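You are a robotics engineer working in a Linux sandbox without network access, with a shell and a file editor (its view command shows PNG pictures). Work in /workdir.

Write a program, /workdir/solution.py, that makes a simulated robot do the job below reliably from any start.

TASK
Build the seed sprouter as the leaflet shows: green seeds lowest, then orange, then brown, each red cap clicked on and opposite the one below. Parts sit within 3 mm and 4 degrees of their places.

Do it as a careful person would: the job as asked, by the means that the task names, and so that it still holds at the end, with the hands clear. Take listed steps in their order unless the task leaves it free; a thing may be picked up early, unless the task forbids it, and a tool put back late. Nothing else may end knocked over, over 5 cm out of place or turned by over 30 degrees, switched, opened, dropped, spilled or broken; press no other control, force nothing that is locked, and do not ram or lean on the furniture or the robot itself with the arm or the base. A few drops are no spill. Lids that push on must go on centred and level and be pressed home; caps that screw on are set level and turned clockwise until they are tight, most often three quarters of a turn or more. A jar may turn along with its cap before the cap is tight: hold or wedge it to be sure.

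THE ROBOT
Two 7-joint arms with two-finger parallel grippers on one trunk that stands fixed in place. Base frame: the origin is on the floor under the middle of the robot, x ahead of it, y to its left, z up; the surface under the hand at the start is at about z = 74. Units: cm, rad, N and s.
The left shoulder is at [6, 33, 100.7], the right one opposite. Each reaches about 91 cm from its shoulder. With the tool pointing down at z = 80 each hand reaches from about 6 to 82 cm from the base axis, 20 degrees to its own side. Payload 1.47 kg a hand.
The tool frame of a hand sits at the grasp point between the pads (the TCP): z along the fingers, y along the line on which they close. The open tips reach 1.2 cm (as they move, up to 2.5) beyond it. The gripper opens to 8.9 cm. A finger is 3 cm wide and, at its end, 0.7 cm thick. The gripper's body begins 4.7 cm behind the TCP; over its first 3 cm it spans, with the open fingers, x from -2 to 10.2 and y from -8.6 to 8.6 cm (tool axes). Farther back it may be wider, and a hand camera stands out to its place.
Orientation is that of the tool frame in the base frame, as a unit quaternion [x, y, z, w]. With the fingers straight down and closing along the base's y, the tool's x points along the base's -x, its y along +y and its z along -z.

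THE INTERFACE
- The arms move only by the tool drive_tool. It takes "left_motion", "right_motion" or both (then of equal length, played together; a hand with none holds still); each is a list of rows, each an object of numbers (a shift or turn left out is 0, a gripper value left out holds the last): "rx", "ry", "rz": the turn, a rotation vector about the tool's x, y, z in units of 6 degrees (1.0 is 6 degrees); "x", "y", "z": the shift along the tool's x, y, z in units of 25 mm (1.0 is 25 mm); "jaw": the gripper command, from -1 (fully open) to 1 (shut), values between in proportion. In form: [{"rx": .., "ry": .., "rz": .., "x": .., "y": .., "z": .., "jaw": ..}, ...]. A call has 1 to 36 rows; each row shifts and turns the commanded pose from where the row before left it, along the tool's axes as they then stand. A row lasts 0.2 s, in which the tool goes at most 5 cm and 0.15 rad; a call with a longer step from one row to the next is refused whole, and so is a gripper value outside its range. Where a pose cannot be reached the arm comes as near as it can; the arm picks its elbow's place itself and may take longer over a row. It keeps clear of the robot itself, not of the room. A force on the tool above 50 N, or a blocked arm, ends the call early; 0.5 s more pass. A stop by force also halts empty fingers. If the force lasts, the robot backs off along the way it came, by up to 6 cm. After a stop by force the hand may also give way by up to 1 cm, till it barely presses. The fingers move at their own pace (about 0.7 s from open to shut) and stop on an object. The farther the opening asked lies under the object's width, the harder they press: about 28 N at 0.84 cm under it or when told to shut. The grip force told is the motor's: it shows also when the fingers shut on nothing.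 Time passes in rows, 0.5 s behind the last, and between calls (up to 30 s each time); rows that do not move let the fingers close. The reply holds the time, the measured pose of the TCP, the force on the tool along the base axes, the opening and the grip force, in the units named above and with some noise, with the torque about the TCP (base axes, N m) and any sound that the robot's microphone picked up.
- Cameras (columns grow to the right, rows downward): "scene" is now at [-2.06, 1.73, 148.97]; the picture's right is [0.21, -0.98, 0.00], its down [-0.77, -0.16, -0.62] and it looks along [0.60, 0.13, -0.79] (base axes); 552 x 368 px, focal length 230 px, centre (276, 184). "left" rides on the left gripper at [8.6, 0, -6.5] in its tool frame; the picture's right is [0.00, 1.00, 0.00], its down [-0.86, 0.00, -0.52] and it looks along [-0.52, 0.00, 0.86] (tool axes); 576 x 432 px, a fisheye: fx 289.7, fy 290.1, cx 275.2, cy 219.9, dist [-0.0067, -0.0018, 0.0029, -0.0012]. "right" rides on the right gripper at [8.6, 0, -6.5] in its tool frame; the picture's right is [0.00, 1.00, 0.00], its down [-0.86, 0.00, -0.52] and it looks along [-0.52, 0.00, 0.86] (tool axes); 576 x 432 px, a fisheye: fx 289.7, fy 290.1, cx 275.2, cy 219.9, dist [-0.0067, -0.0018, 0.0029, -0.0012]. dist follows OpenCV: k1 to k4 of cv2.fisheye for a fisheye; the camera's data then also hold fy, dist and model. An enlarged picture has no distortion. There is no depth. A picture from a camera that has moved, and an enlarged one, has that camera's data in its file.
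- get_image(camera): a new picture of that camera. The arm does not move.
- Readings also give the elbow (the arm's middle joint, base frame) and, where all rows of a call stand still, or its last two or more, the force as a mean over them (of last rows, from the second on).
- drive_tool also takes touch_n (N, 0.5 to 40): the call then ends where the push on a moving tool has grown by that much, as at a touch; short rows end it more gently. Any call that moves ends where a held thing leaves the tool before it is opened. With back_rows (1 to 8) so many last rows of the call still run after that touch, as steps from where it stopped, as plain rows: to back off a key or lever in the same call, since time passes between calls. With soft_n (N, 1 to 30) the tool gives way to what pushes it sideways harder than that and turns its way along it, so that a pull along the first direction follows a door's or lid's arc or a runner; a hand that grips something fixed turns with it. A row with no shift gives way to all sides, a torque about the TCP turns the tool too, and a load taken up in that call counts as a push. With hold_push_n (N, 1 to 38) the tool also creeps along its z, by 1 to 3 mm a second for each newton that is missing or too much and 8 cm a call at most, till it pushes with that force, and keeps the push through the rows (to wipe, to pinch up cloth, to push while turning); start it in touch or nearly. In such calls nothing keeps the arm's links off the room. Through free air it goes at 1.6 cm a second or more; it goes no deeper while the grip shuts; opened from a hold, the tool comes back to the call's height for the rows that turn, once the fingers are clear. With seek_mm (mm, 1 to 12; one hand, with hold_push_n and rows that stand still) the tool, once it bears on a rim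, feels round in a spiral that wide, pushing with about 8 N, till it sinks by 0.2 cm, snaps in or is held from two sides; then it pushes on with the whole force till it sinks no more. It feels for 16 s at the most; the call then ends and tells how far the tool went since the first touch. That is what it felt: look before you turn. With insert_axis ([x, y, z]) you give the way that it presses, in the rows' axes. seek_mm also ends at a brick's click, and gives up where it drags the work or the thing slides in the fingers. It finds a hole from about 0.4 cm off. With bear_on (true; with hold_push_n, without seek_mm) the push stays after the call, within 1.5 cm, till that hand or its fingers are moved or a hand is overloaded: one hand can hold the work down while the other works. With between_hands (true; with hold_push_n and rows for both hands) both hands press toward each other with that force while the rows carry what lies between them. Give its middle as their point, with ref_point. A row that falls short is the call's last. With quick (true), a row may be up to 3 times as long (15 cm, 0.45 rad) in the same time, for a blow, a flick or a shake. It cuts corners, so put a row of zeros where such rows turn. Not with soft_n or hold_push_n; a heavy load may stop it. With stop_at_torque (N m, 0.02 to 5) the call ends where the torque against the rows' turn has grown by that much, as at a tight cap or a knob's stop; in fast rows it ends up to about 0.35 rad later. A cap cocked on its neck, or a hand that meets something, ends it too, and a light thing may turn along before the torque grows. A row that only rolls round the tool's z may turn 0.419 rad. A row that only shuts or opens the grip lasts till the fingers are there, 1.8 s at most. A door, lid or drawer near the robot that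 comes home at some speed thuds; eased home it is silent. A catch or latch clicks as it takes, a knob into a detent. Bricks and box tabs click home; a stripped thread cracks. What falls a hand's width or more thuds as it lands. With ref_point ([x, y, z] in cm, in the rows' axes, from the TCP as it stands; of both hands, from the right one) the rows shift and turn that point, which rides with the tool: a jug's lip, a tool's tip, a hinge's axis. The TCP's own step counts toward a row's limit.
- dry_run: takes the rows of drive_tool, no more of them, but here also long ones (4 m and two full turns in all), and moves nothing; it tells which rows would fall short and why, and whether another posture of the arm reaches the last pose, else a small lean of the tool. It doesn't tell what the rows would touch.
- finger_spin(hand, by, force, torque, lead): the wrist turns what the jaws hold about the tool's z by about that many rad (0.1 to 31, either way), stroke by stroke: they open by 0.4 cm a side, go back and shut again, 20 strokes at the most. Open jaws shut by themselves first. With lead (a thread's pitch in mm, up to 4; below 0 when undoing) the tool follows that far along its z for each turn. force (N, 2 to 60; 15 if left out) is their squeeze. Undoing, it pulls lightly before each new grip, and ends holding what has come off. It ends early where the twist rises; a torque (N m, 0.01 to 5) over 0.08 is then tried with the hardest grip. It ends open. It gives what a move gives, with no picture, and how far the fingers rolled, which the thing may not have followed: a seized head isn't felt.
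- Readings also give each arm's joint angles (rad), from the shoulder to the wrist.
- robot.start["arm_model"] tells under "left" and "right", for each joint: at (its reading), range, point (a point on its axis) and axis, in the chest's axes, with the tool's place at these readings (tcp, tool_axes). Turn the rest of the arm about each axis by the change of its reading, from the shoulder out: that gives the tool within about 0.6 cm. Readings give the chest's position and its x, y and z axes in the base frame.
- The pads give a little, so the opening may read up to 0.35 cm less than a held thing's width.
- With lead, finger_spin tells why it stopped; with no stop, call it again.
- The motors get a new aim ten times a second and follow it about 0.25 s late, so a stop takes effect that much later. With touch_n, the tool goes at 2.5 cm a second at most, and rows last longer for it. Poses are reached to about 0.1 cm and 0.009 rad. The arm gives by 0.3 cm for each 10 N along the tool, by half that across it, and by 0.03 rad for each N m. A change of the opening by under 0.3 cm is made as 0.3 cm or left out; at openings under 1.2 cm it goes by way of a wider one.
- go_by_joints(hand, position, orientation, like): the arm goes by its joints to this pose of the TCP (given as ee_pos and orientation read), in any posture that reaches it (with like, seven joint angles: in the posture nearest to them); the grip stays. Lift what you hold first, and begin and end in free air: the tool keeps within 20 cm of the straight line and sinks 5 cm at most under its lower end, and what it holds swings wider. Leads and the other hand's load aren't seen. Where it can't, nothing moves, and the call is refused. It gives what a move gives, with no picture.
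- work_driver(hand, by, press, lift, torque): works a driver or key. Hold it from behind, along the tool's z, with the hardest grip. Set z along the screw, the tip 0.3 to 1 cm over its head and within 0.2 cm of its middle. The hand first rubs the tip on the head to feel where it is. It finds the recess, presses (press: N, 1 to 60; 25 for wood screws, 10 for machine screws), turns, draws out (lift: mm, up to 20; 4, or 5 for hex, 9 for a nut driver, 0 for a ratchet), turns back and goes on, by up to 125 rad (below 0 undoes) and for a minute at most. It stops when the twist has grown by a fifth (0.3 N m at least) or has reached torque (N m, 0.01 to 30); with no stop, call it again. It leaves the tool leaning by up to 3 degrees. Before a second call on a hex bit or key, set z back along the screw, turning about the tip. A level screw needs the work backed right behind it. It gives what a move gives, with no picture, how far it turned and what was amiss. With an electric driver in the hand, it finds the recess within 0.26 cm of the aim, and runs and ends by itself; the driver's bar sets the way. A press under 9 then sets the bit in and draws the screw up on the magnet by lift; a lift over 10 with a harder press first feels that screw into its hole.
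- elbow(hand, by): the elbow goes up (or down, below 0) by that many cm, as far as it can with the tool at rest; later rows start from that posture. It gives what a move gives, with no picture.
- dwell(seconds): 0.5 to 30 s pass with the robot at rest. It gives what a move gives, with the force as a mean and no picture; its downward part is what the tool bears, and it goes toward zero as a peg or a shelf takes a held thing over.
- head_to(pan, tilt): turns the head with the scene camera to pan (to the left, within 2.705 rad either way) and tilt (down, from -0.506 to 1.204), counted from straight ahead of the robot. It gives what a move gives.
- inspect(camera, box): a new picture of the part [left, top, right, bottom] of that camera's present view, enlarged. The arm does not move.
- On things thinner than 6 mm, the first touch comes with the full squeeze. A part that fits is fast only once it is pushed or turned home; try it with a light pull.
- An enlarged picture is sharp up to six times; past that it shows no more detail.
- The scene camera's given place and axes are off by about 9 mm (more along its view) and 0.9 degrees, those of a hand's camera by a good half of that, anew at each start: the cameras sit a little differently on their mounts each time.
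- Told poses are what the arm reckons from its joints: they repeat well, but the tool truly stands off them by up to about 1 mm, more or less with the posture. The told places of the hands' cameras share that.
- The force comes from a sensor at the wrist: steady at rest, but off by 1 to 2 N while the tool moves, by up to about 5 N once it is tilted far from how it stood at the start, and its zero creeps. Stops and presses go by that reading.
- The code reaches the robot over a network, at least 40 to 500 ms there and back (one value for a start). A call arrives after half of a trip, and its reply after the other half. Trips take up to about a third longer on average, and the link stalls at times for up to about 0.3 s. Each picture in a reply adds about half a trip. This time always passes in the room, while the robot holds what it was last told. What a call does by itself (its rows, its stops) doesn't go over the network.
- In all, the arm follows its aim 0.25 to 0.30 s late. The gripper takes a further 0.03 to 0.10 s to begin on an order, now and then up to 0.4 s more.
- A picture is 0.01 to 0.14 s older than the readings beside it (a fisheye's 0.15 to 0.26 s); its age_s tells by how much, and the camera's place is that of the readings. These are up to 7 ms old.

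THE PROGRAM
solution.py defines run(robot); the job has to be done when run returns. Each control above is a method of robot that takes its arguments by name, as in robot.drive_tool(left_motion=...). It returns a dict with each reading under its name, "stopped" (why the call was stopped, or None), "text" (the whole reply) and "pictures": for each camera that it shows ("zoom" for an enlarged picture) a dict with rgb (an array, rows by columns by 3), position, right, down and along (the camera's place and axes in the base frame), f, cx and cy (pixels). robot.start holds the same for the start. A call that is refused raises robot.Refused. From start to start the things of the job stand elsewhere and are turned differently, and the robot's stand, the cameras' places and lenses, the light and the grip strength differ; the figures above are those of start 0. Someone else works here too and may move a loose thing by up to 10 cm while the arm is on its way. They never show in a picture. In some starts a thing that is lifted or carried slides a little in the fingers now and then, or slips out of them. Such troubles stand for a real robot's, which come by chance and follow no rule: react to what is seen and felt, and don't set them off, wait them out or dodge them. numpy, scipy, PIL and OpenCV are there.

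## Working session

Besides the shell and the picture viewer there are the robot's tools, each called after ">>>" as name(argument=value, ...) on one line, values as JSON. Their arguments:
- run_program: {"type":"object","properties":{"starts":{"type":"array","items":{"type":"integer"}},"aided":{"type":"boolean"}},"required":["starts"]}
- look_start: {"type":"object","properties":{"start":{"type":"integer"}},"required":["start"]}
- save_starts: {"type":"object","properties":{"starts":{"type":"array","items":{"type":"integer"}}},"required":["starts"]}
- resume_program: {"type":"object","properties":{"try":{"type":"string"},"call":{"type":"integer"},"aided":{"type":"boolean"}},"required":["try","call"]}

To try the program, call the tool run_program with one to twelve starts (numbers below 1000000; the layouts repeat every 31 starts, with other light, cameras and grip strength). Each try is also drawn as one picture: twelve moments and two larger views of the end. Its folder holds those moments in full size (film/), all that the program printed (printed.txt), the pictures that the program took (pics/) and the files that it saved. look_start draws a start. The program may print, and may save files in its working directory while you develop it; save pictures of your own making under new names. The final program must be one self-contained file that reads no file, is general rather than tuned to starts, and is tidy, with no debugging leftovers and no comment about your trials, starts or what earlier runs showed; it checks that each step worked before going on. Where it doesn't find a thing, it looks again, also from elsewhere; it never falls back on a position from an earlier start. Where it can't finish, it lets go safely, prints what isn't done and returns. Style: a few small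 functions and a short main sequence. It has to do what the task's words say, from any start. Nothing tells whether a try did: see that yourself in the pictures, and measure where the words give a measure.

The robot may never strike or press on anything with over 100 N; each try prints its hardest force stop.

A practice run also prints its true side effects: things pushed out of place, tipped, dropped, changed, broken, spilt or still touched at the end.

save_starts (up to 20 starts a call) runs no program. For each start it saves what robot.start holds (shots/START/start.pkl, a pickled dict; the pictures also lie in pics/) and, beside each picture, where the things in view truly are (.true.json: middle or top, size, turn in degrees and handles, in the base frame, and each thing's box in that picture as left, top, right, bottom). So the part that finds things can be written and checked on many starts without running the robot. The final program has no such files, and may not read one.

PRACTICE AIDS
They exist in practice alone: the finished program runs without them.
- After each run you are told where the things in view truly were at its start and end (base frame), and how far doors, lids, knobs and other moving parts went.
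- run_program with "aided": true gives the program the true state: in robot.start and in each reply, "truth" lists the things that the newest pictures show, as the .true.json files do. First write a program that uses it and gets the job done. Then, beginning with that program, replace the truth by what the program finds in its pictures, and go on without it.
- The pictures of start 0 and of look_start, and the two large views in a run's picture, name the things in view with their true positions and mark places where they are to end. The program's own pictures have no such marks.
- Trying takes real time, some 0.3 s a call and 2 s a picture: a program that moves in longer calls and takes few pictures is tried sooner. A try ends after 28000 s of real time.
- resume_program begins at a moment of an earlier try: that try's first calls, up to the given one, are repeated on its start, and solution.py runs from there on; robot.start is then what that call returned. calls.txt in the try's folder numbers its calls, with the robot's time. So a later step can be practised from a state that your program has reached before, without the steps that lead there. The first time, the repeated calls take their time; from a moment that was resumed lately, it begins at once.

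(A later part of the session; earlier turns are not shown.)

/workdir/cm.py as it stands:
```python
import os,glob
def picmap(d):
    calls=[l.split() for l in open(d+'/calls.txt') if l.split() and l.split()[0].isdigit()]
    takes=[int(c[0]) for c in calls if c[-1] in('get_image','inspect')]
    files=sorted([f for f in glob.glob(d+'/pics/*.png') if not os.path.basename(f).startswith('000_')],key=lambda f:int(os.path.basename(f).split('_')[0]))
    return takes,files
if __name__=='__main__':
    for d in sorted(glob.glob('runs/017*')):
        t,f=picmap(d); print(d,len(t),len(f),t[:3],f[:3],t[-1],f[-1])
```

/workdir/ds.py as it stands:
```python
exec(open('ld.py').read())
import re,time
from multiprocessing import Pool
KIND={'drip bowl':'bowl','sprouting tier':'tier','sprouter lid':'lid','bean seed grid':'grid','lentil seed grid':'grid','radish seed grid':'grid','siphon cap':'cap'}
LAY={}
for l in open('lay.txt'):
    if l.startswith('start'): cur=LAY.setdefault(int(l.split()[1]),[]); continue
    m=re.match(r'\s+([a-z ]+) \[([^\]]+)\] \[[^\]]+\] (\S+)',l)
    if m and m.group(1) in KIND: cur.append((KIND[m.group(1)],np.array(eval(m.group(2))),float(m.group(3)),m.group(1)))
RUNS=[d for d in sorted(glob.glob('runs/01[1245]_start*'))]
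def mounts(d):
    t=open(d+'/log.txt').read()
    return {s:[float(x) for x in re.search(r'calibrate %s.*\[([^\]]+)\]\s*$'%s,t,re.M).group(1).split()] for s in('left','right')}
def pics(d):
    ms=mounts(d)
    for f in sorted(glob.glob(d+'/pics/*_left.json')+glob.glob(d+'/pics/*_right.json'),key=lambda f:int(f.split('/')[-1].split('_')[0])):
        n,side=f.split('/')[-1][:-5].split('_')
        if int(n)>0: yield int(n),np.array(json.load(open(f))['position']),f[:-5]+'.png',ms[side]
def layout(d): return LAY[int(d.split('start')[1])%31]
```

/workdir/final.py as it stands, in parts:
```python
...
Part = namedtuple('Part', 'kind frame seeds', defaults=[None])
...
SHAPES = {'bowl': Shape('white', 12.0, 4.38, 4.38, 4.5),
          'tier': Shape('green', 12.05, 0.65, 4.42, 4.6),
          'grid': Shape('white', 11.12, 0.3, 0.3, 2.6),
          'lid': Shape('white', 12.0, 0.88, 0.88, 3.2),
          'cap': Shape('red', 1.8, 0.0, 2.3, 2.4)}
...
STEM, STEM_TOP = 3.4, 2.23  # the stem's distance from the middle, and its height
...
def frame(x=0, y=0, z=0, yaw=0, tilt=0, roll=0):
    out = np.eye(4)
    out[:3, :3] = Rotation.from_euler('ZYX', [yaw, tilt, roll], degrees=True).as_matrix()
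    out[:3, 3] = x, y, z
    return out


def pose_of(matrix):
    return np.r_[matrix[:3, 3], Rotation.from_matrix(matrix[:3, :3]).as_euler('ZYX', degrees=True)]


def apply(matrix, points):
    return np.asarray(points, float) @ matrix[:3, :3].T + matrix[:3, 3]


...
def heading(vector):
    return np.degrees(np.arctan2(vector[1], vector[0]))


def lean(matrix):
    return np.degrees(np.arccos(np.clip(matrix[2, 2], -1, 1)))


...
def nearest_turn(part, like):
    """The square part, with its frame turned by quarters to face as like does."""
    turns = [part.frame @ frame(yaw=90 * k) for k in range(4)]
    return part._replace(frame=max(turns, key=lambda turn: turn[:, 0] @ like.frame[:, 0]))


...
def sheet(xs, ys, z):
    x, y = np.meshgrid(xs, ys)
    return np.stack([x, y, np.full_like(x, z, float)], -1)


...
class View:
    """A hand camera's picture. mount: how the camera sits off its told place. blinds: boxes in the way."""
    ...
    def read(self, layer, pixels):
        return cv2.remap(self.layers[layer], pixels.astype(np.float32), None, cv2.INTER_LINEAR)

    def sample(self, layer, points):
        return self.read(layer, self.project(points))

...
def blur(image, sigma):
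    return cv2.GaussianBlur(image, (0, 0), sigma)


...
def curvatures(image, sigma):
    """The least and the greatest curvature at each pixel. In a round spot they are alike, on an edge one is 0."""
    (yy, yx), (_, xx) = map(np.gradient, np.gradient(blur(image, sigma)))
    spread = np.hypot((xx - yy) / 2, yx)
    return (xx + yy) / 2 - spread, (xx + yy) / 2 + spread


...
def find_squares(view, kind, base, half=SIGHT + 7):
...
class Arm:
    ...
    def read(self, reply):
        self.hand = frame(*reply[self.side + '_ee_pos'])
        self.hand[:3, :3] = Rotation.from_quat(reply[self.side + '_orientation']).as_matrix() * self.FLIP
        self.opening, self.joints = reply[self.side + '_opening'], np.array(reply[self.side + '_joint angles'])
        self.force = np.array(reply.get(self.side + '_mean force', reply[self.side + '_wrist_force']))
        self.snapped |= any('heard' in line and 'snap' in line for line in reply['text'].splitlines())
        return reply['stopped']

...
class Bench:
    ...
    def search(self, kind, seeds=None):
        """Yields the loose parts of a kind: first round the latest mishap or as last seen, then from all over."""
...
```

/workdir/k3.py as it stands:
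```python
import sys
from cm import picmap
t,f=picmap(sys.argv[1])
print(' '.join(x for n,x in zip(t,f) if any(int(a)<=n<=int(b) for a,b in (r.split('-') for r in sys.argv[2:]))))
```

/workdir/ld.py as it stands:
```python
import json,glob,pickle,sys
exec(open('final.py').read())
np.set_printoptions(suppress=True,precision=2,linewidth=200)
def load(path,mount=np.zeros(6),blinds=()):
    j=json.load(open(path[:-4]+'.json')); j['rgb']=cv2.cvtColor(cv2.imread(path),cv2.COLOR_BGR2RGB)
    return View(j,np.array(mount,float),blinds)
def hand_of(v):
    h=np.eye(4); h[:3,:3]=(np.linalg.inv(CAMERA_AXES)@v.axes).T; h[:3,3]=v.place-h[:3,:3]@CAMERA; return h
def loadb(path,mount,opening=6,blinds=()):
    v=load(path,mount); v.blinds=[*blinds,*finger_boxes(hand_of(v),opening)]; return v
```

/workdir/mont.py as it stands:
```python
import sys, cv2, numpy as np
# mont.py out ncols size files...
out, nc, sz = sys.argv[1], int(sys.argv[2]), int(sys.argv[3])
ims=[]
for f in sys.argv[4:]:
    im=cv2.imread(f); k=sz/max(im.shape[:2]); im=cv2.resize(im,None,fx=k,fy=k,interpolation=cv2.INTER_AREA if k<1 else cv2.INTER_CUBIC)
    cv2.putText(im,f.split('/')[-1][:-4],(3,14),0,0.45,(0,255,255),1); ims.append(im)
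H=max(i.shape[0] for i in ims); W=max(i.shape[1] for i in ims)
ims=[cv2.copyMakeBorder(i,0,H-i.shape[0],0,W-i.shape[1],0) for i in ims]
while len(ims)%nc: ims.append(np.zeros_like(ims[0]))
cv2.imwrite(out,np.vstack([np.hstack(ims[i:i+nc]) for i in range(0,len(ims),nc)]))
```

View /workdir/a.png

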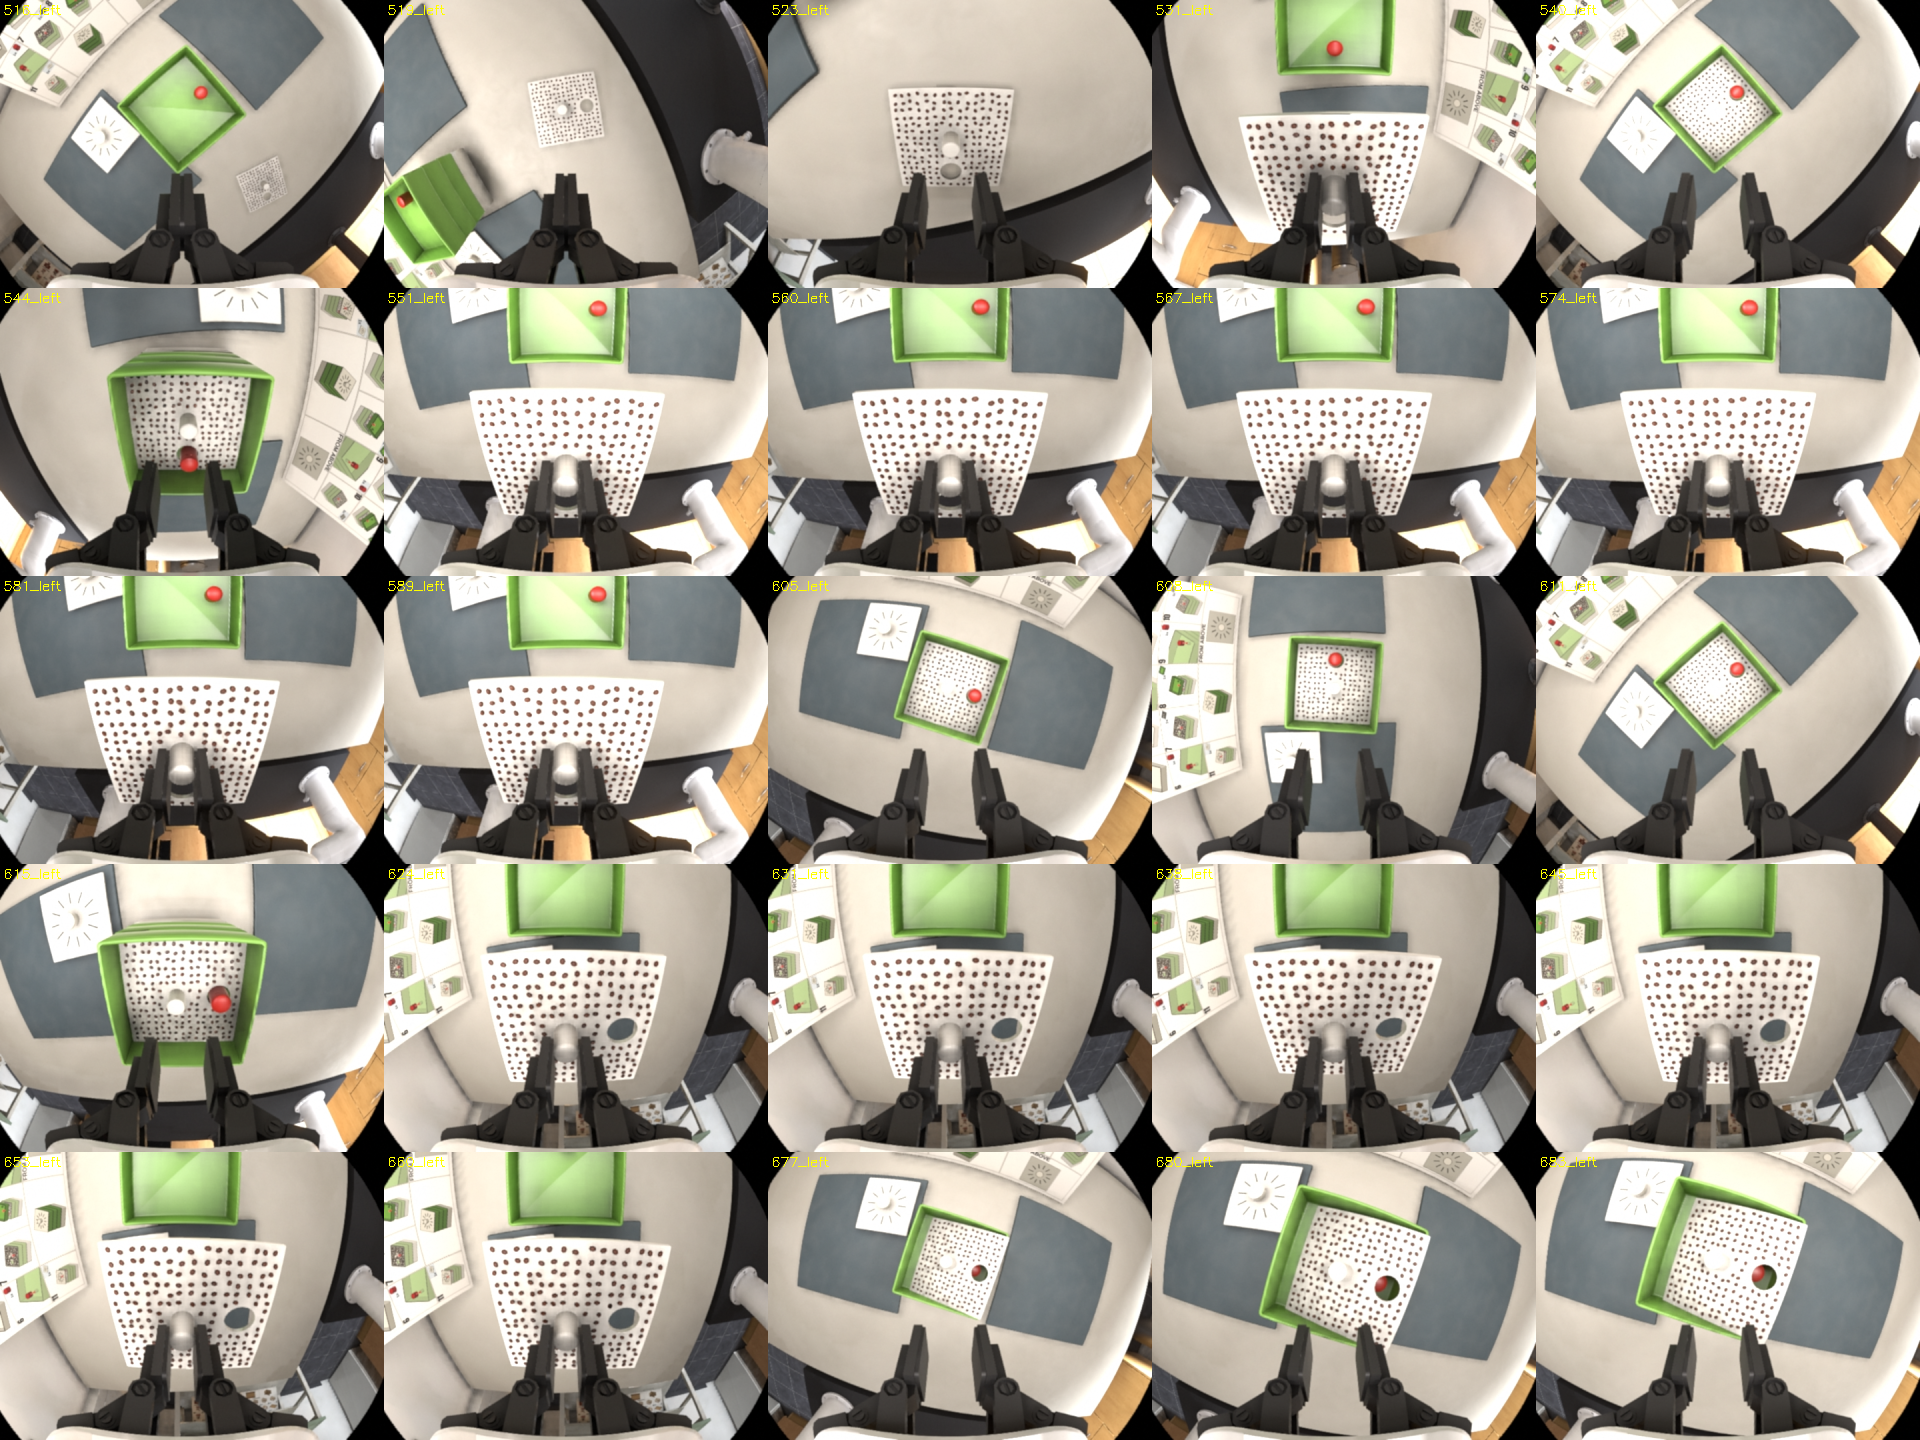

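```bash
cd /workdir; cat > k4.py <<'EOF'
exec(open('ld.py').read())
d='runs/024_start19/pics/'
ims=[]
for n in ('540','605','608','611','677','680'):
    v=loadb(d+n+'_left.png',np.zeros(6),3)
    gs=find_squares(v,'grid',86.6,15)
    print(n,[pose_of(g.frame) for g in gs])
    for part in gs[:1]:
        turns = [part.frame @ frame(yaw=90 * k) for k in range(4)]
        axis, height = np.linspace(-0.6, 0.6, 17), SHAPES['grid'].edge
        patches = [v.sample('rgb', apply(turn, sheet(STEM + axis, axis, height))) for turn in turns]
        spots = np.array([np.sqrt(np.prod(curvatures(patch.mean(-1), 1.5), 0).clip(0)).mean() for patch in patches]) + 0.01
        print('  ',spots.round(3), [heading(t[:,0]).round() for t in turns])
        big=np.linspace(-1.5,1.5,41)
        ims.append(np.hstack([cv2.resize(v.sample('rgb', apply(turn, sheet(STEM + big, big, height))),None,fx=4,fy=4,interpolation=cv2.INTER_CUBIC) for turn in turns]))
cv2.imwrite('a.png',np.vstack(ims)[...,::-1].clip(0,255).astype(np.uint8))
EOF
python3 k4.py; sed -n 1,40p gi.py; cat g5.py | head -40
```

```text
540 [array([57.47,  9.94, 86.27, 86.34, -0.01, -0.25])]
   [0.51 0.77 0.52 0.28] [np.float64(86.0), np.float64(176.0), np.float64(-94.0), np.float64(-4.0)]
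605 [array([56.77,  9.9 , 86.24, 86.36, -0.27,  0.05])]
   [0.73 0.9  0.46 0.45] [np.float64(86.0), np.float64(176.0), np.float64(-94.0), np.float64(-4.0)]
608 [array([57.13,  9.66, 86.25, 86.3 ,  0.16, -0.28])]
   [0.99 0.93 0.49 0.42] [np.float64(86.0), np.float64(176.0), np.float64(-94.0), np.float64(-4.0)]
611 [array([57.04,  9.86, 86.28, 86.33, -0.1 , -0.32])]
   [0.5  0.86 0.47 0.3 ] [np.float64(86.0), np.float64(176.0), np.float64(-94.0), np.float64(-4.0)]
677 []
680 []
# dataset of inspect pictures for grids
exec(open('ds.py').read())
from cm import picmap
def inspections(d,kind='grid'):
    t,f=picmap(d); m=dict(zip(t,f)); ms=mounts(d); cur=None; level=-1; out=[]; rimxy=None
    for l in open(d+'/log.txt'):
        w=l.split()
        if len(w)<3 or not w[0].isdigit(): continue
        if w[1:3]==['>','install']:
            cur=w[3]; level+= cur=='tier'
        if w[1:3]==['<','inspect']:
            n=int(w[0])
            if cur=='tier' and w[4].startswith('tier'):
                mm=re.search(r'\((\S+) (\S+) (\S+) \| (\S+)',l); rim=frame(float(mm[1]),float(mm[2]),float(mm[3])-2.3,float(mm[4]))
            if cur==kind and n in m:
                mm=re.search(r'\((\S+) (\S+) (\S+) \| (\S+).*err\[([^\]]+)\] (\S+) tt(\S+)',l); truth=None
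                if mm: truth=(np.array([float(mm[i]) for i in(1,2,3)])-np.array(mm[5].split(),float),float(mm[4])-float(mm[6]),float(mm[7]))
                out.append((n,m[n],ms['left'],rim,truth))
    return out
if __name__=='__main__':
    S={}
    for d in sorted(glob.glob('runs/01[567]*')):
        try: S[d]=inspections(d)
        except Exception as e: print(d,e); continue
        print(d,[(n,None if t is None else int(t[2])) for n,_,_,_,t in S[d]])
    pickle.dump(S,open('gi.pkl','wb'))
exec(open('ds.py').read())
S=pickle.load(open('gi.pkl','rb'))
def work(a):
    d,(n,f,m,rim,t)=a
    v=loadb(f,m); out=[]
    ps=find_squares(v,'grid',rim[2,3]+FLOOR,15)
    if not ps: return f'{d[5:]} {n} none' if t else None
    p=ps[0]
    if t is None: return f'{d[5:]} {n} found lean {lean(p.frame):.0f} z {p.frame[2,3]-rim[2,3]:.1f}'
    e=middle(p)-t[0]
    if abs(e).max()>0.25 or abs(lean(p.frame)-t[2])>1.5: return f'{d[5:]} {n} err{np.round(e,1)} lean {lean(p.frame):.1f}/{t[2]}'
if __name__=='__main__':
    jobs=[(d,x) for d in S for x in S[d]]
    t=time.time(); print('; '.join(filter(None,Pool(2).map(work,jobs)))); print(len(jobs),time.time()-t)
```

View /workdir/a.png

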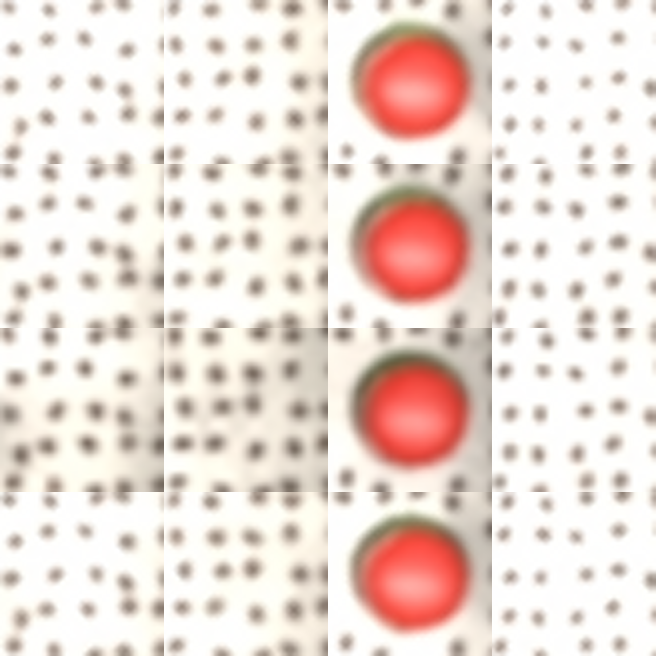

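```bash
cd /workdir; cat ds.py; cat > k5.py <<'EOF'
exec(open('ds.py').read())
from cm import picmap
out=[]
for d in sorted(glob.glob('runs/01[5-9]*')+glob.glob('runs/02[0-3]*')):
    try: t,f=picmap(d); m=dict(zip(t,f)); ms=mounts(d); L=open(d+'/log.txt').read().splitlines()
    except Exception as e: print(d,e); continue
    for l in L:
        w=l.split()
        if len(w)>4 and w[1]=='<' and w[2] in('study','inspect') and w[4][:4] in('grid','tier'):
            n=int(w[0])
            if n not in m: continue
            mm=re.search(r'\((\S+) (\S+) (\S+) \| (\S+) (\S+) (\S+)\)',l); p=[float(x) for x in mm.groups()]
            kind=w[4][:4]
            fr=frame(*p)@frame(z=-SHAPES[kind].height/2)
            side='left' if 'left' in m[n] else 'right'
            if side in ms: out.append((m[n],ms[side],kind,w[2],w[4].split('(')[0],fr))
print(len(out)); pickle.dump(out,open('k5.pkl','wb'))
import collections; print(collections.Counter((o[3],o[4]) for o in out))
EOF
python3 k5.py; python3 mont.py a.png 6 320 $(python3 k3.py runs/024_start19 626-1048 | tr ' ' '\n' | grep left | awk 'NR%2==1' | head -36)
```

```text
exec(open('ld.py').read())
import re,time
from multiprocessing import Pool
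KIND={'drip bowl':'bowl','sprouting tier':'tier','sprouter lid':'lid','bean seed grid':'grid','lentil seed grid':'grid','radish seed grid':'grid','siphon cap':'cap'}
LAY={}
for l in open('lay.txt'):
    if l.startswith('start'): cur=LAY.setdefault(int(l.split()[1]),[]); continue
    m=re.match(r'\s+([a-z ]+) \[([^\]]+)\] \[[^\]]+\] (\S+)',l)
    if m and m.group(1) in KIND: cur.append((KIND[m.group(1)],np.array(eval(m.group(2))),float(m.group(3)),m.group(1)))
RUNS=[d for d in sorted(glob.glob('runs/01[1245]_start*'))]
def mounts(d):
    t=open(d+'/log.txt').read()
    return {s:[float(x) for x in re.search(r'calibrate %s.*\[([^\]]+)\]\s*$'%s,t,re.M).group(1).split()] for s in('left','right')}
def pics(d):
    ms=mounts(d)
    for f in sorted(glob.glob(d+'/pics/*_left.json')+glob.glob(d+'/pics/*_right.json'),key=lambda f:int(f.split('/')[-1].split('_')[0])):
        n,side=f.split('/')[-1][:-5].split('_')
        if int(n)>0: yield int(n),np.array(json.load(open(f))['position']),f[:-5]+'.png',ms[side]
def layout(d): return LAY[int(d.split('start')[1])%31]
runs/020_start0 [Errno 2] No such file or directory: 'runs/020_start0/log.txt'
runs/021_start0 [Errno 2] No such file or directory: 'runs/021_start0/log.txt'
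804
Counter({('study', 'tier'): 159, ('inspect', 'tier'): 145, ('inspect', 'grid:green'): 144, ('study', 'grid:brown'): 106, ('inspect', 'grid:orange'): 73, ('study', 'grid:orange'): 69, ('study', 'grid:green'): 60, ('inspect', 'grid:brown'): 48})
```

View /workdir/a.png

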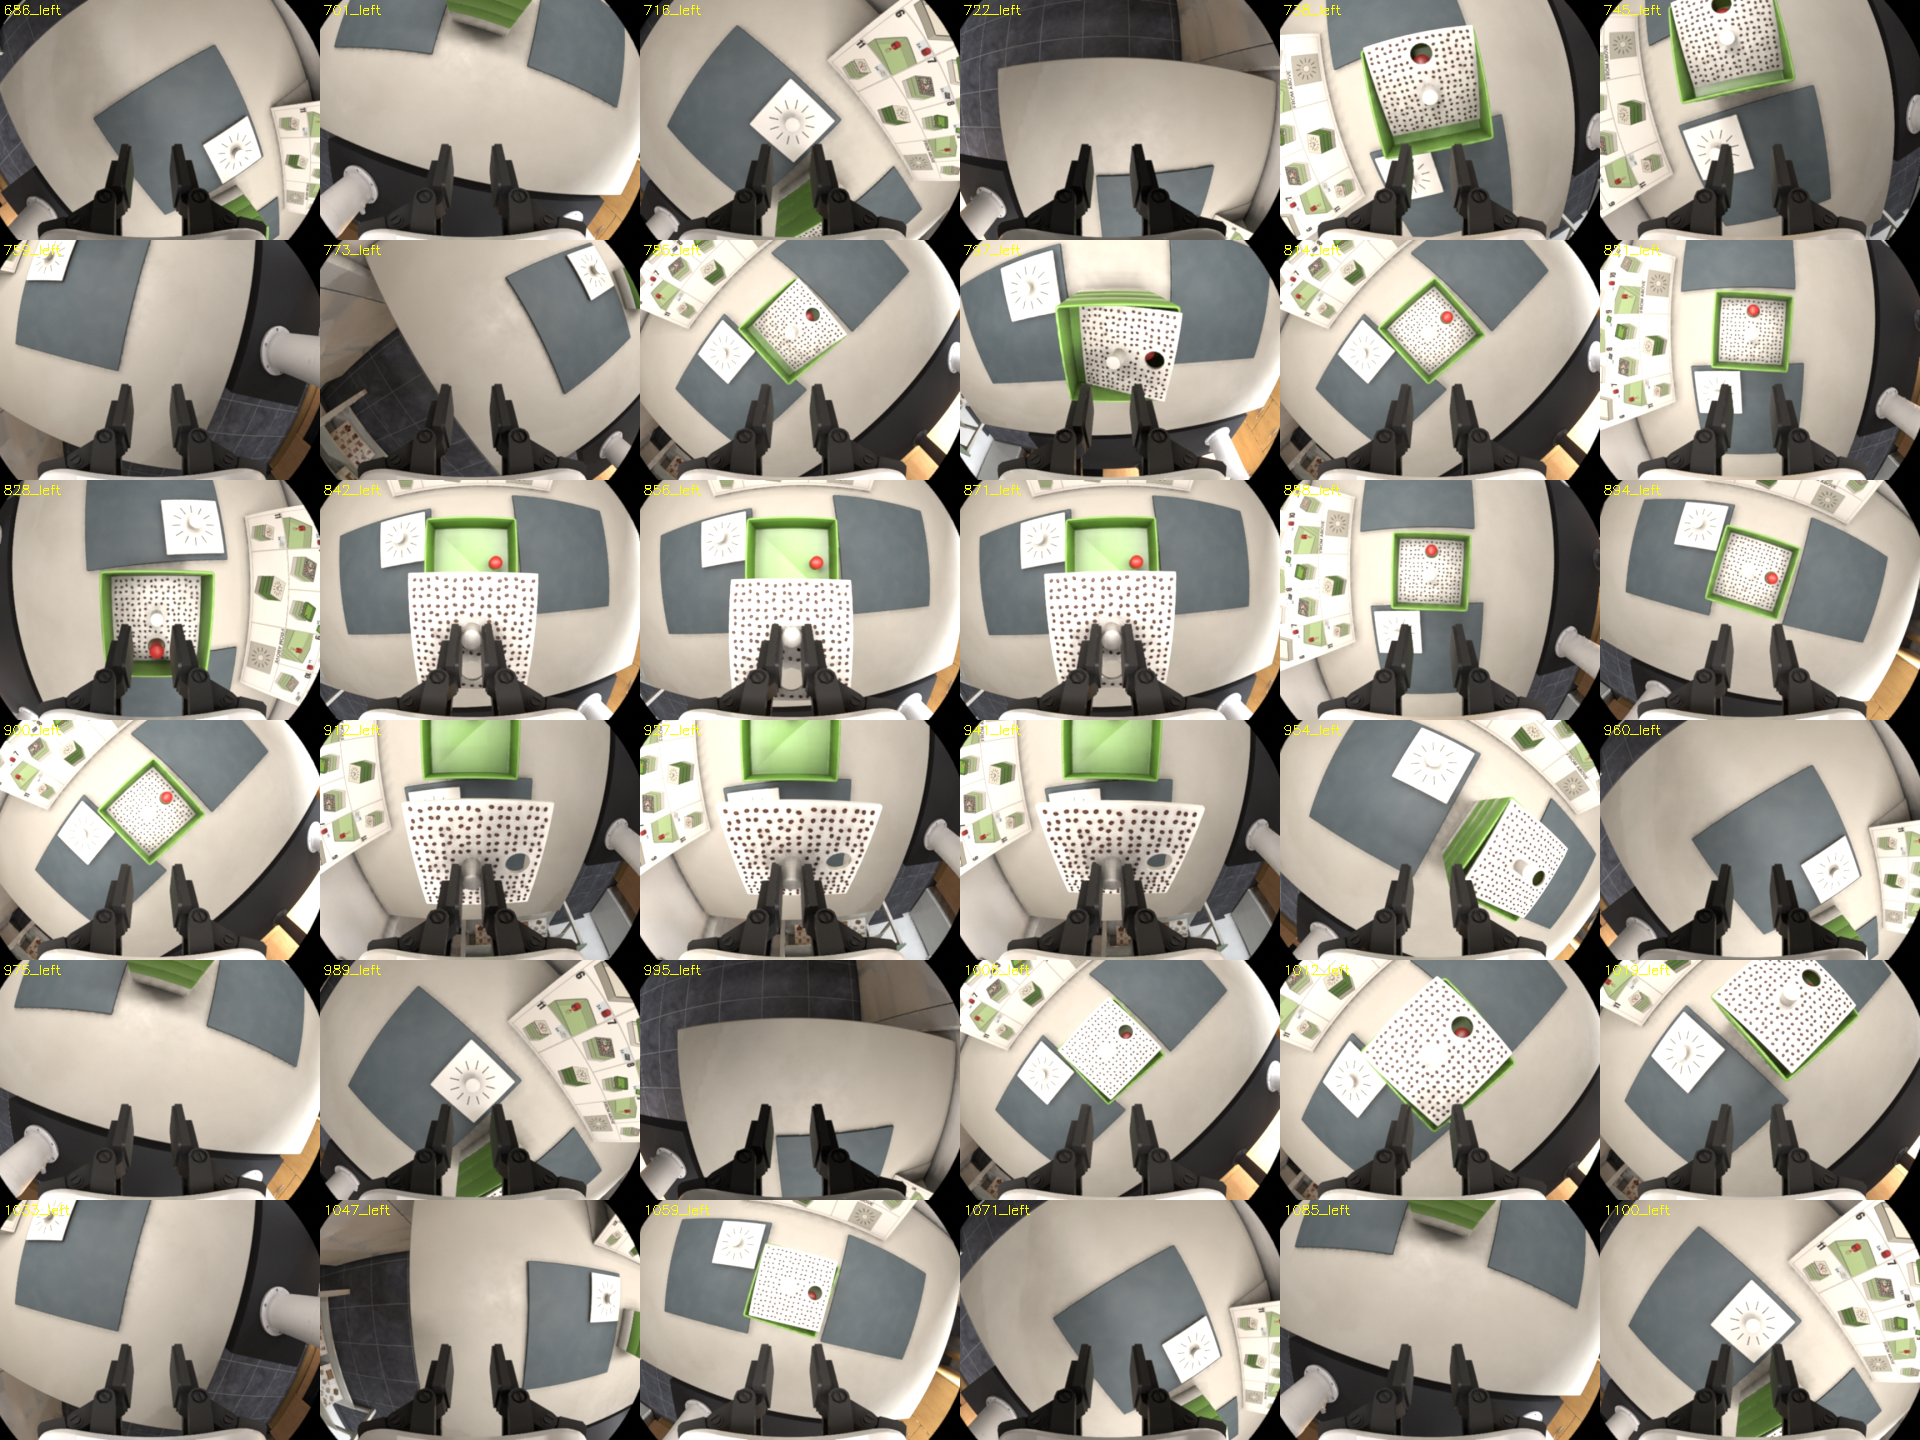

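```bash
cd /workdir; cat > k6.py <<'EOF'
exec(open('ds.py').read())
D=pickle.load(open('k5.pkl','rb'))
for n in ('540','605','608','611','814','821','888','894','900','1006','1059'):
    f='runs/024_start19/pics/'+n+'_left.png'
    v=loadb(f,np.zeros(6),3)
    for g in find_squares(v,'grid',86.6,15)[:1]:
        g=nearest_turn(g,Part('grid',frame(yaw=-94))); D.append((f,np.zeros(6),'grid','inspect','grid:brown',g.frame))
out=[]
def patches(v,kind,fr):
    axis=np.arange(-20,21)*0.075
    h=STEM_TOP if kind=='tier' else 0.3
    return np.array([v.sample('rgb', apply(fr@frame(yaw=90*k), sheet(STEM + axis, axis, h))) for k in range(4)])
rng=np.random.default_rng(0)
for f,m,kind,how,name,fr in D:
    j=json.load(open(f[:-4]+'.json')); rgb=cv2.cvtColor(cv2.imread(f),cv2.COLOR_BGR2RGB).astype(np.float32)
    P=[]
    for gain,bl,no in ((1,0,0),(1.3,0,0),(1.5,0.7,2),(0.6,0.7,4)):
        x=rgb*gain
        if bl: x=blur(x,bl)
        j['rgb']=(x+rng.normal(0,1,x.shape)*no).clip(0,255).astype(np.uint8)
        v=View.__new__(View); v.picture,v.mount,v.blinds=j,np.array(m,float),[]
        v.axes=np.array([j['right'],j['down'],j['along']],float); v.place=np.array(j['position'],float); v.layers={'rgb':j['rgb'].astype(np.float32)}
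        P.append(patches(v,kind,fr))
    out.append((f,kind,how,name,lean(fr),np.array(P)))
pickle.dump(out,open('k6.pkl','wb')); print(len(out))
EOF
python3 k6.py; cat > k7.py <<'EOF'
exec(open('ld.py').read())
D=pickle.load(open('k6.pkl','rb'))
def c(P,n=8): return P[:,20-n:21+n,20-n:21+n]
def old(P): return np.array([np.sqrt(np.prod(curvatures(p.mean(-1), 1.5), 0).clip(0)).mean() for p in c(P)]) + 0.01
def dim(P,n=8,s=1.5): return np.array([curvatures(p.mean(-1), s)[0].clip(0).mean() for p in c(P,n)]) + 0.01
def diml(P,n=8,s=1.5): return np.array([curvatures(100*np.log(p.mean(-1)+20), s)[0].clip(0).mean() for p in c(P,n)]) + 0.01
def tone(P,n=8):
    m=c(P,n).mean((1,2)); return norm(m-np.median(m,0),axis=1)
M={'old':lambda P:1/old(P),'dim':lambda P:1/dim(P),'diml':lambda P:1/diml(P),
 'dim+tone':lambda P:(tone(P)+20)/dim(P),'dim+tone10':lambda P:(tone(P)+10)/dim(P),'dim+tone40':lambda P:(tone(P)+40)/dim(P),'dim9+tone':lambda P:(tone(P,9)+20)/dim(P,9),'old+tone':lambda P:(tone(P)+20)/old(P)}
if __name__=='__main__':
  for how in('study','inspect'):
    for name,fn in M.items():
        s=''
        for a in range(4):
            r=[]
            for f,kind,h,nm,ln,P in D:
                if kind=='grid' and h==how: k=fn(P[a]); r.append(k[0]/k[1:].max())
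            r=np.array(r); s+=f' | min {r.min():.2f} p2 {np.percentile(r,2):.2f} med {np.median(r):.1f} <1.5:{(r<1.5).sum()} <1:{(r<1).sum()}'
        print(how,name.ljust(11),s)
  for how in('study','inspect'):
    s=''
    for a in range(4):
        r=np.array([(lambda k:k[0]/k[1:].max())(old(P[a])) for f,kind,h,nm,ln,P in D if kind=='tier' and h==how]); s+=f' | min {r.min():.2f} p2 {np.percentile(r,2):.2f} med {np.median(r):.1f} <1.5:{(r<1.5).sum()} <1:{(r<1).sum()}'
    print('tier',how,s)
EOF
python3 k7.py
```

```text
813
study old          | min 3.52 p2 3.95 med 12.1 <1.5:0 <1:0 | min 1.90 p2 3.63 med 11.5 <1.5:0 <1:0 | min 0.62 p2 1.75 med 9.1 <1.5:3 <1:3 | min 3.06 p2 3.43 med 7.3 <1.5:0 <1:0
study dim          | min 6.00 p2 7.66 med 16.3 <1.5:0 <1:0 | min 6.02 p2 6.70 med 17.3 <1.5:0 <1:0 | min 1.36 p2 3.42 med 13.1 <1.5:1 <1:0 | min 3.54 p2 4.71 med 8.2 <1.5:0 <1:0
study diml         | min 3.71 p2 5.07 med 10.4 <1.5:0 <1:0 | min 3.50 p2 4.45 med 10.2 <1.5:0 <1:0 | min 0.95 p2 2.01 med 7.3 <1.5:1 <1:1 | min 2.36 p2 3.27 med 6.0 <1.5:0 <1:0
study dim+tone     | min 7.40 p2 12.85 med 77.2 <1.5:0 <1:0 | min 7.18 p2 13.75 med 91.1 <1.5:0 <1:0 | min 3.16 p2 10.11 med 75.5 <1.5:0 <1:0 | min 4.91 p2 7.86 med 29.7 <1.5:0 <1:0
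study dim+tone10   | min 7.43 p2 13.15 med 97.2 <1.5:0 <1:0 | min 7.47 p2 13.29 med 111.0 <1.5:0 <1:0 | min 3.56 p2 11.13 med 99.6 <1.5:0 <1:0 | min 4.96 p2 7.75 med 40.1 <1.5:0 <1:0
study dim+tone40   | min 7.35 p2 12.40 med 55.2 <1.5:0 <1:0 | min 6.85 p2 12.78 med 67.6 <1.5:0 <1:0 | min 2.81 p2 8.13 med 53.8 <1.5:0 <1:0 | min 4.87 p2 7.14 med 21.1 <1.5:0 <1:0
study dim9+tone    | min 8.89 p2 13.59 med 78.3 <1.5:0 <1:0 | min 8.87 p2 14.75 med 92.7 <1.5:0 <1:0 | min 4.47 p2 12.59 med 90.2 <1.5:0 <1:0 | min 6.24 p2 8.63 med 32.6 <1.5:0 <1:0
study old+tone     | min 3.61 p2 7.14 med 53.6 <1.5:0 <1:0 | min 3.38 p2 7.35 med 59.3 <1.5:0 <1:0 | min 1.27 p2 4.99 med 48.2 <1.5:1 <1:0 | min 3.55 p2 5.26 med 25.6 <1.5:0 <1:0
inspect old          | min 0.28 p2 0.42 med 1.9 <1.5:96 <1:90 | min 0.11 p2 0.22 med 1.8 <1.5:111 <1:93 | min 0.01 p2 0.02 med 1.5 <1.5:137 <1:109 | min 0.29 p2 0.47 med 1.8 <1.5:102 <1:87
inspect dim          | min 0.09 p2 0.13 med 5.3 <1.5:89 <1:63 | min 0.09 p2 0.13 med 5.1 <1.5:98 <1:68 | min 0.08 p2 0.11 med 4.2 <1.5:103 <1:80 | min 0.11 p2 0.17 med 4.1 <1.5:89 <1:65
inspect diml         | min 0.14 p2 0.19 med 3.7 <1.5:91 <1:84 | min 0.14 p2 0.20 med 3.5 <1.5:100 <1:93 | min 0.15 p2 0.19 med 2.7 <1.5:108 <1:95 | min 0.16 p2 0.23 med 3.1 <1.5:94 <1:83
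inspect dim+tone     | min 0.02 p2 0.03 med 21.8 <1.5:70 <1:60 | min 0.02 p2 0.03 med 24.2 <1.5:66 <1:58 | min 0.02 p2 0.03 med 22.3 <1.5:76 <1:62 | min 0.04 p2 0.05 med 13.7 <1.5:74 <1:64
inspect dim+tone10   | min 0.01 p2 0.02 med 27.3 <1.5:69 <1:62 | min 0.01 p2 0.02 med 30.0 <1.5:65 <1:58 | min 0.01 p2 0.02 med 28.5 <1.5:67 <1:58 | min 0.02 p2 0.03 med 17.7 <1.5:71 <1:63
inspect dim+tone40   | min 0.03 p2 0.04 med 15.9 <1.5:75 <1:57 | min 0.03 p2 0.04 med 18.0 <1.5:66 <1:57 | min 0.03 p2 0.04 med 15.1 <1.5:79 <1:66 | min 0.05 p2 0.07 med 9.8 <1.5:84 <1:63
inspect dim9+tone    | min 0.02 p2 0.03 med 27.8 <1.5:67 <1:58 | min 0.02 p2 0.02 med 31.0 <1.5:66 <1:57 | min 0.02 p2 0.02 med 28.9 <1.5:71 <1:59 | min 0.03 p2 0.04 med 16.5 <1.5:68 <1:58
inspect old+tone     | min 0.07 p2 0.09 med 8.2 <1.5:80 <1:63 | min 0.06 p2 0.08 med 8.6 <1.5:82 <1:61 | min 0.06 p2 0.10 med 7.6 <1.5:84 <1:69 | min 0.11 p2 0.12 med 6.0 <1.5:83 <1:66
tier study  | min 2.53 p2 3.04 med 7.2 <1.5:0 <1:0 | min 2.59 p2 3.10 med 7.5 <1.5:0 <1:0 | min 2.25 p2 2.89 med 6.3 <1.5:0 <1:0 | min 1.70 p2 1.91 med 3.1 <1.5:0 <1:0
tier inspect  | min 4.06 p2 4.40 med 8.8 <1.5:0 <1:0 | min 4.20 p2 4.51 med 9.2 <1.5:0 <1:0 | min 4.21 p2 4.45 med 8.4 <1.5:0 <1:0 | min 2.48 p2 3.13 med 4.5 <1.5:0 <1:0
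```

```bash
cd /workdir; cat > k8.py <<'EOF'
exec(open('k7.py').read().split("if __name__")[0])
E=[]
for f,kind,h,nm,ln,P in D:
    if kind=='grid' and h=='inspect':
        m=c(P[0]).mean((1,2)); red=(m[:,0]-m[:,1])/m[:,0]
        if red.max()>0.4 and ln<2: E.append((f,'seated',np.roll(P,-red.argmax(),1)))
        elif int(f[5:8])>=18: E.append((f,'odd',P))
for how in('seated','odd'):
    print(how,sum(e[1]==how for e in E))
    for name,fn in M.items():
        s=''
        for a in range(4):
            r=np.array([(lambda k:k[0]/k[1:].max())(fn(P[a])) for f,h,P in E if h==how])
            s+=f' | min {r.min():.2f} p2 {np.percentile(r,2):.2f} med {np.median(r):.1f} <1.5:{(r<1.5).sum()} <1:{(r<1).sum()}'
        print(name.ljust(11),s)
fn=M['dim9+tone']
bad=[(f,P) for f,h,P in E if min((lambda k:k[0]/k[1:].max())(fn(P[a])) for a in range(4))<3]
print([(f[5:],[round(float((lambda k:k[0]/k[1:].max())(fn(P[a]))),1) for a in range(4)]) for f,P in bad])
if bad: cv2.imwrite('a.png',cv2.resize(np.vstack([np.hstack([*P[0],*P[2]]) for f,P in bad[:14]]),None,fx=2,fy=2)[...,::-1].clip(0,255).astype(np.uint8))
EOF
python3 k8.py
```

```text
seated 144
old          | min 0.09 p2 0.60 med 2.5 <1.5:11 <1:10 | min 0.08 p2 0.11 med 2.5 <1.5:17 <1:12 | min 0.01 p2 0.02 med 2.0 <1.5:42 <1:22 | min 0.17 p2 0.65 med 2.2 <1.5:16 <1:9
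dim          | min 0.21 p2 1.94 med 6.9 <1.5:2 <1:2 | min 0.18 p2 0.52 med 7.0 <1.5:10 <1:8 | min 0.08 p2 0.11 med 6.0 <1.5:12 <1:12 | min 0.41 p2 1.92 med 5.2 <1.5:2 <1:2
diml         | min 0.19 p2 1.37 med 5.1 <1.5:4 <1:2 | min 0.18 p2 0.44 med 5.0 <1.5:11 <1:10 | min 0.15 p2 0.18 med 4.0 <1.5:15 <1:12 | min 0.30 p2 1.33 med 4.0 <1.5:5 <1:2
dim+tone     | min 0.85 p2 10.46 med 28.1 <1.5:2 <1:1 | min 0.53 p2 3.79 med 32.5 <1.5:2 <1:2 | min 0.36 p2 0.76 med 31.2 <1.5:10 <1:8 | min 1.35 p2 7.98 med 17.2 <1.5:1 <1:0
dim+tone10   | min 1.04 p2 13.68 med 36.6 <1.5:1 <1:0 | min 0.61 p2 6.11 med 40.5 <1.5:2 <1:2 | min 0.42 p2 1.22 med 40.0 <1.5:5 <1:2 | min 1.75 p2 10.21 med 23.1 <1.5:0 <1:0
dim+tone40   | min 0.65 p2 7.17 med 20.4 <1.5:2 <1:2 | min 0.44 p2 2.31 med 23.0 <1.5:2 <1:2 | min 0.29 p2 0.46 med 21.8 <1.5:11 <1:11 | min 1.00 p2 5.34 med 12.5 <1.5:2 <1:0
dim9+tone    | min 1.05 p2 13.95 med 37.5 <1.5:2 <1:0 | min 0.65 p2 5.77 med 43.1 <1.5:2 <1:1 | min 0.39 p2 1.01 med 42.3 <1.5:10 <1:3 | min 1.71 p2 10.48 med 22.6 <1.5:0 <1:0
old+tone     | min 0.38 p2 2.86 med 9.4 <1.5:2 <1:2 | min 0.22 p2 0.82 med 10.6 <1.5:9 <1:5 | min 0.05 p2 0.12 med 9.7 <1.5:11 <1:11 | min 0.56 p2 2.38 med 6.9 <1.5:2 <1:2
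odd 23
old          | min 1.58 p2 1.59 med 6.4 <1.5:0 <1:0 | min 1.14 p2 1.16 med 5.7 <1.5:5 <1:0 | min 0.51 p2 0.55 med 3.9 <1.5:8 <1:6 | min 1.46 p2 1.52 med 6.0 <1.5:1 <1:0
dim          | min 5.90 p2 5.96 med 13.9 <1.5:0 <1:0 | min 4.84 p2 5.02 med 13.5 <1.5:0 <1:0 | min 2.81 p2 2.83 med 9.9 <1.5:0 <1:0 | min 4.27 p2 4.57 med 9.0 <1.5:0 <1:0
diml         | min 3.48 p2 3.54 med 7.1 <1.5:0 <1:0 | min 2.80 p2 3.00 med 6.4 <1.5:0 <1:0 | min 1.66 p2 1.77 med 4.1 <1.5:0 <1:0 | min 3.05 p2 3.10 med 5.2 <1.5:0 <1:0
dim+tone     | min 15.99 p2 19.38 med 75.4 <1.5:0 <1:0 | min 18.99 p2 22.32 med 84.5 <1.5:0 <1:0 | min 17.20 p2 19.18 med 58.7 <1.5:0 <1:0 | min 12.78 p2 15.07 med 36.5 <1.5:0 <1:0
dim+tone10   | min 17.35 p2 22.62 med 108.0 <1.5:0 <1:0 | min 21.23 p2 26.47 med 114.2 <1.5:0 <1:0 | min 20.11 p2 24.78 med 70.2 <1.5:0 <1:0 | min 14.35 p2 19.14 med 56.1 <1.5:0 <1:0
dim+tone40   | min 14.16 p2 15.81 med 48.4 <1.5:0 <1:0 | min 16.08 p2 17.69 med 59.1 <1.5:0 <1:0 | min 13.76 p2 13.82 med 38.6 <1.5:0 <1:0 | min 10.98 p2 11.34 med 23.8 <1.5:0 <1:0
dim9+tone    | min 19.31 p2 28.29 med 90.4 <1.5:0 <1:0 | min 22.74 p2 30.89 med 71.0 <1.5:0 <1:0 | min 21.03 p2 23.39 med 66.0 <1.5:0 <1:0 | min 15.57 p2 19.13 med 38.5 <1.5:0 <1:0
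old+tone     | min 6.43 p2 7.23 med 42.0 <1.5:0 <1:0 | min 6.67 p2 7.31 med 26.1 <1.5:0 <1:0 | min 4.21 p2 4.48 med 15.8 <1.5:0 <1:0 | min 5.60 p2 5.70 med 27.5 <1.5:0 <1:0
[('017_start39/pics/503_left.png', [1.1, 0.6, 0.4, 1.7]), ('017_start39/pics/516_left.png', [1.4, 1.0, 1.0, 2.1]), ('024_start19/pics/540_left.png', [19.9, 5.8, 1.0, 12.5]), ('024_start19/pics/605_left.png', [25.7, 11.3, 1.3, 15.8]), ('024_start19/pics/608_left.png', [12.3, 7.6, 1.1, 10.0]), ('024_start19/pics/611_left.png', [18.4, 6.2, 1.0, 10.9]), ('024_start19/pics/814_left.png', [22.1, 8.6, 1.3, 14.1]), ('024_start19/pics/821_left.png', [14.2, 7.8, 1.1, 11.4]), ('024_start19/pics/888_left.png', [15.8, 8.2, 1.3, 13.8]), ('024_start19/pics/894_left.png', [37.6, 16.0, 1.7, 21.4]), ('024_start19/pics/900_left.png', [23.4, 5.3, 1.0, 15.5])]
```

```bash
cd /workdir; cat > k9.py <<'EOF'
exec(open('k8.py').read().split("for how in('seated'")[0])
E+=[(f,'loose',P) for f,kind,h,nm,ln,P in D if kind=='grid' and h=='study']
for n in (9,10):
  T=[[(tone(P[a],n),dim(P[a],n)-0.01) for a in range(4)] for f,h,P in E]
  for A,B in product((5,10,20),(0.02,0.05,0.1,0.2)):
    s=''
    for how in('seated','odd','loose'):
        r=np.array([[(lambda k:k[0]/k[1:].max())((t+A)/(d+B)) for t,d in x] for x,e in zip(T,E) if e[1]==how and '017_start39' not in e[0]])
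        s+=f' | {how} min {r.min(0).round(1)}'
    print(n,A,B,s)
EOF
python3 k9.py; python3 mont.py b.png 2 576 runs/017_start39/pics/503_left.png runs/017_start39/pics/516_left.png
```

```text
9 5 0.02  | seated min [13.8 12.8  4.6 11.4] | odd min [20.8 26.  25.9 17.2] | loose min [6.5 7.9 3.9 5.2]
9 5 0.05  | seated min [11.3 12.2  8.2  8.7] | odd min [17.6 22.8 23.  13.5] | loose min [4.7 6.  3.  3.4]
9 5 0.1  | seated min [ 9.1 11.7 11.2  6.8] | odd min [14.2 19.1 19.6 10.2] | loose min [3.3 4.5 2.3 2.3]
9 5 0.2  | seated min [ 7.2 10.4 10.4  5.4] | odd min [10.6 14.8 15.5  7.3] | loose min [2.2 3.1 1.7 1.5]
9 10 0.02  | seated min [12.8  9.6  3.1 10.3] | odd min [19.7 24.3 23.5 15.9] | loose min [7.  7.9 4.  5.2]
9 10 0.05  | seated min [10.5  9.7  5.5  7.8] | odd min [16.7 21.3 20.9 12.4] | loose min [5.  6.  3.1 3.5]
9 10 0.1  | seated min [8.5 9.3 7.5 6.1] | odd min [13.5 17.8 17.7  9.4] | loose min [3.5 4.5 2.3 2.4]
9 10 0.2  | seated min [6.7 9.  9.2 4.7] | odd min [10.  13.8 14.1  6.8] | loose min [2.3 3.1 1.8 1.7]
9 20 0.02  | seated min [11.3  5.6  1.8  8.7] | odd min [18.1 21.6 20.1 14. ] | loose min [7.6 7.8 4.  5.1]
9 20 0.05  | seated min [9.3 6.2 3.2 6.7] | odd min [15.3 18.9 17.8 11. ] | loose min [5.5 5.9 3.2 3.5]
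9 20 0.1  | seated min [7.5 6.6 4.5 5.2] | odd min [12.4 15.9 15.1  8.3] | loose min [3.8 4.4 2.4 2.5]
9 20 0.2  | seated min [5.9 6.5 5.5 3.9] | odd min [ 9.2 12.3 12.   5.8] | loose min [2.6 3.1 1.8 1.8]
10 5 0.02  | seated min [22.1 18.1  6.  15.9] | odd min [26.3 32.8 30.8 20.6] | loose min [7.3 9.4 5.1 5.7]
10 5 0.05  | seated min [17.  15.7  9.8 11.3] | odd min [22.  28.4 27.2 16. ] | loose min [5.3 7.2 3.8 3.8]
10 5 0.1  | seated min [12.8 13.8 12.5  8.3] | odd min [17.5 23.4 23.1 12. ] | loose min [3.7 5.1 2.8 2.6]
10 5 0.2  | seated min [ 9.2 12.4 12.9  6.2] | odd min [12.7 17.8 18.1  8.5] | loose min [2.5 3.4 2.  1.8]
10 10 0.02  | seated min [20.3 13.2  3.6 14.3] | odd min [24.8 30.4 27.8 18.9] | loose min [7.8 9.3 5.2 6. ]
10 10 0.05  | seated min [15.6 12.5  6.4 10.2] | odd min [20.7 26.3 24.6 14.7] | loose min [5.7 7.1 3.9 3.9]
10 10 0.1  | seated min [11.8 11.   8.5  7.5] | odd min [16.5 21.7 20.8 11. ] | loose min [4.  5.2 2.9 2.6]
10 10 0.2  | seated min [8.6 9.9 9.9 5.4] | odd min [12.  16.5 16.4  7.5] | loose min [2.6 3.5 2.1 1.9]
10 20 0.02  | seated min [17.6  7.8  1.9 12.1] | odd min [22.5 26.8 23.5 16.5] | loose min [8.5 9.1 5.3 6. ]
10 20 0.05  | seated min [13.5  7.8  3.4  8.5] | odd min [18.8 23.2 20.8 12.7] | loose min [6.2 7.  3.9 4. ]
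10 20 0.1  | seated min [10.3  7.7  4.6  6.1] | odd min [14.9 19.2 17.6  8.8] | loose min [4.3 5.2 2.9 2.7]
10 20 0.2  | seated min [7.6 7.1 5.7 4.4] | odd min [10.9 14.5 13.8  6.1] | loose min [2.9 3.6 2.1 1.9]
```

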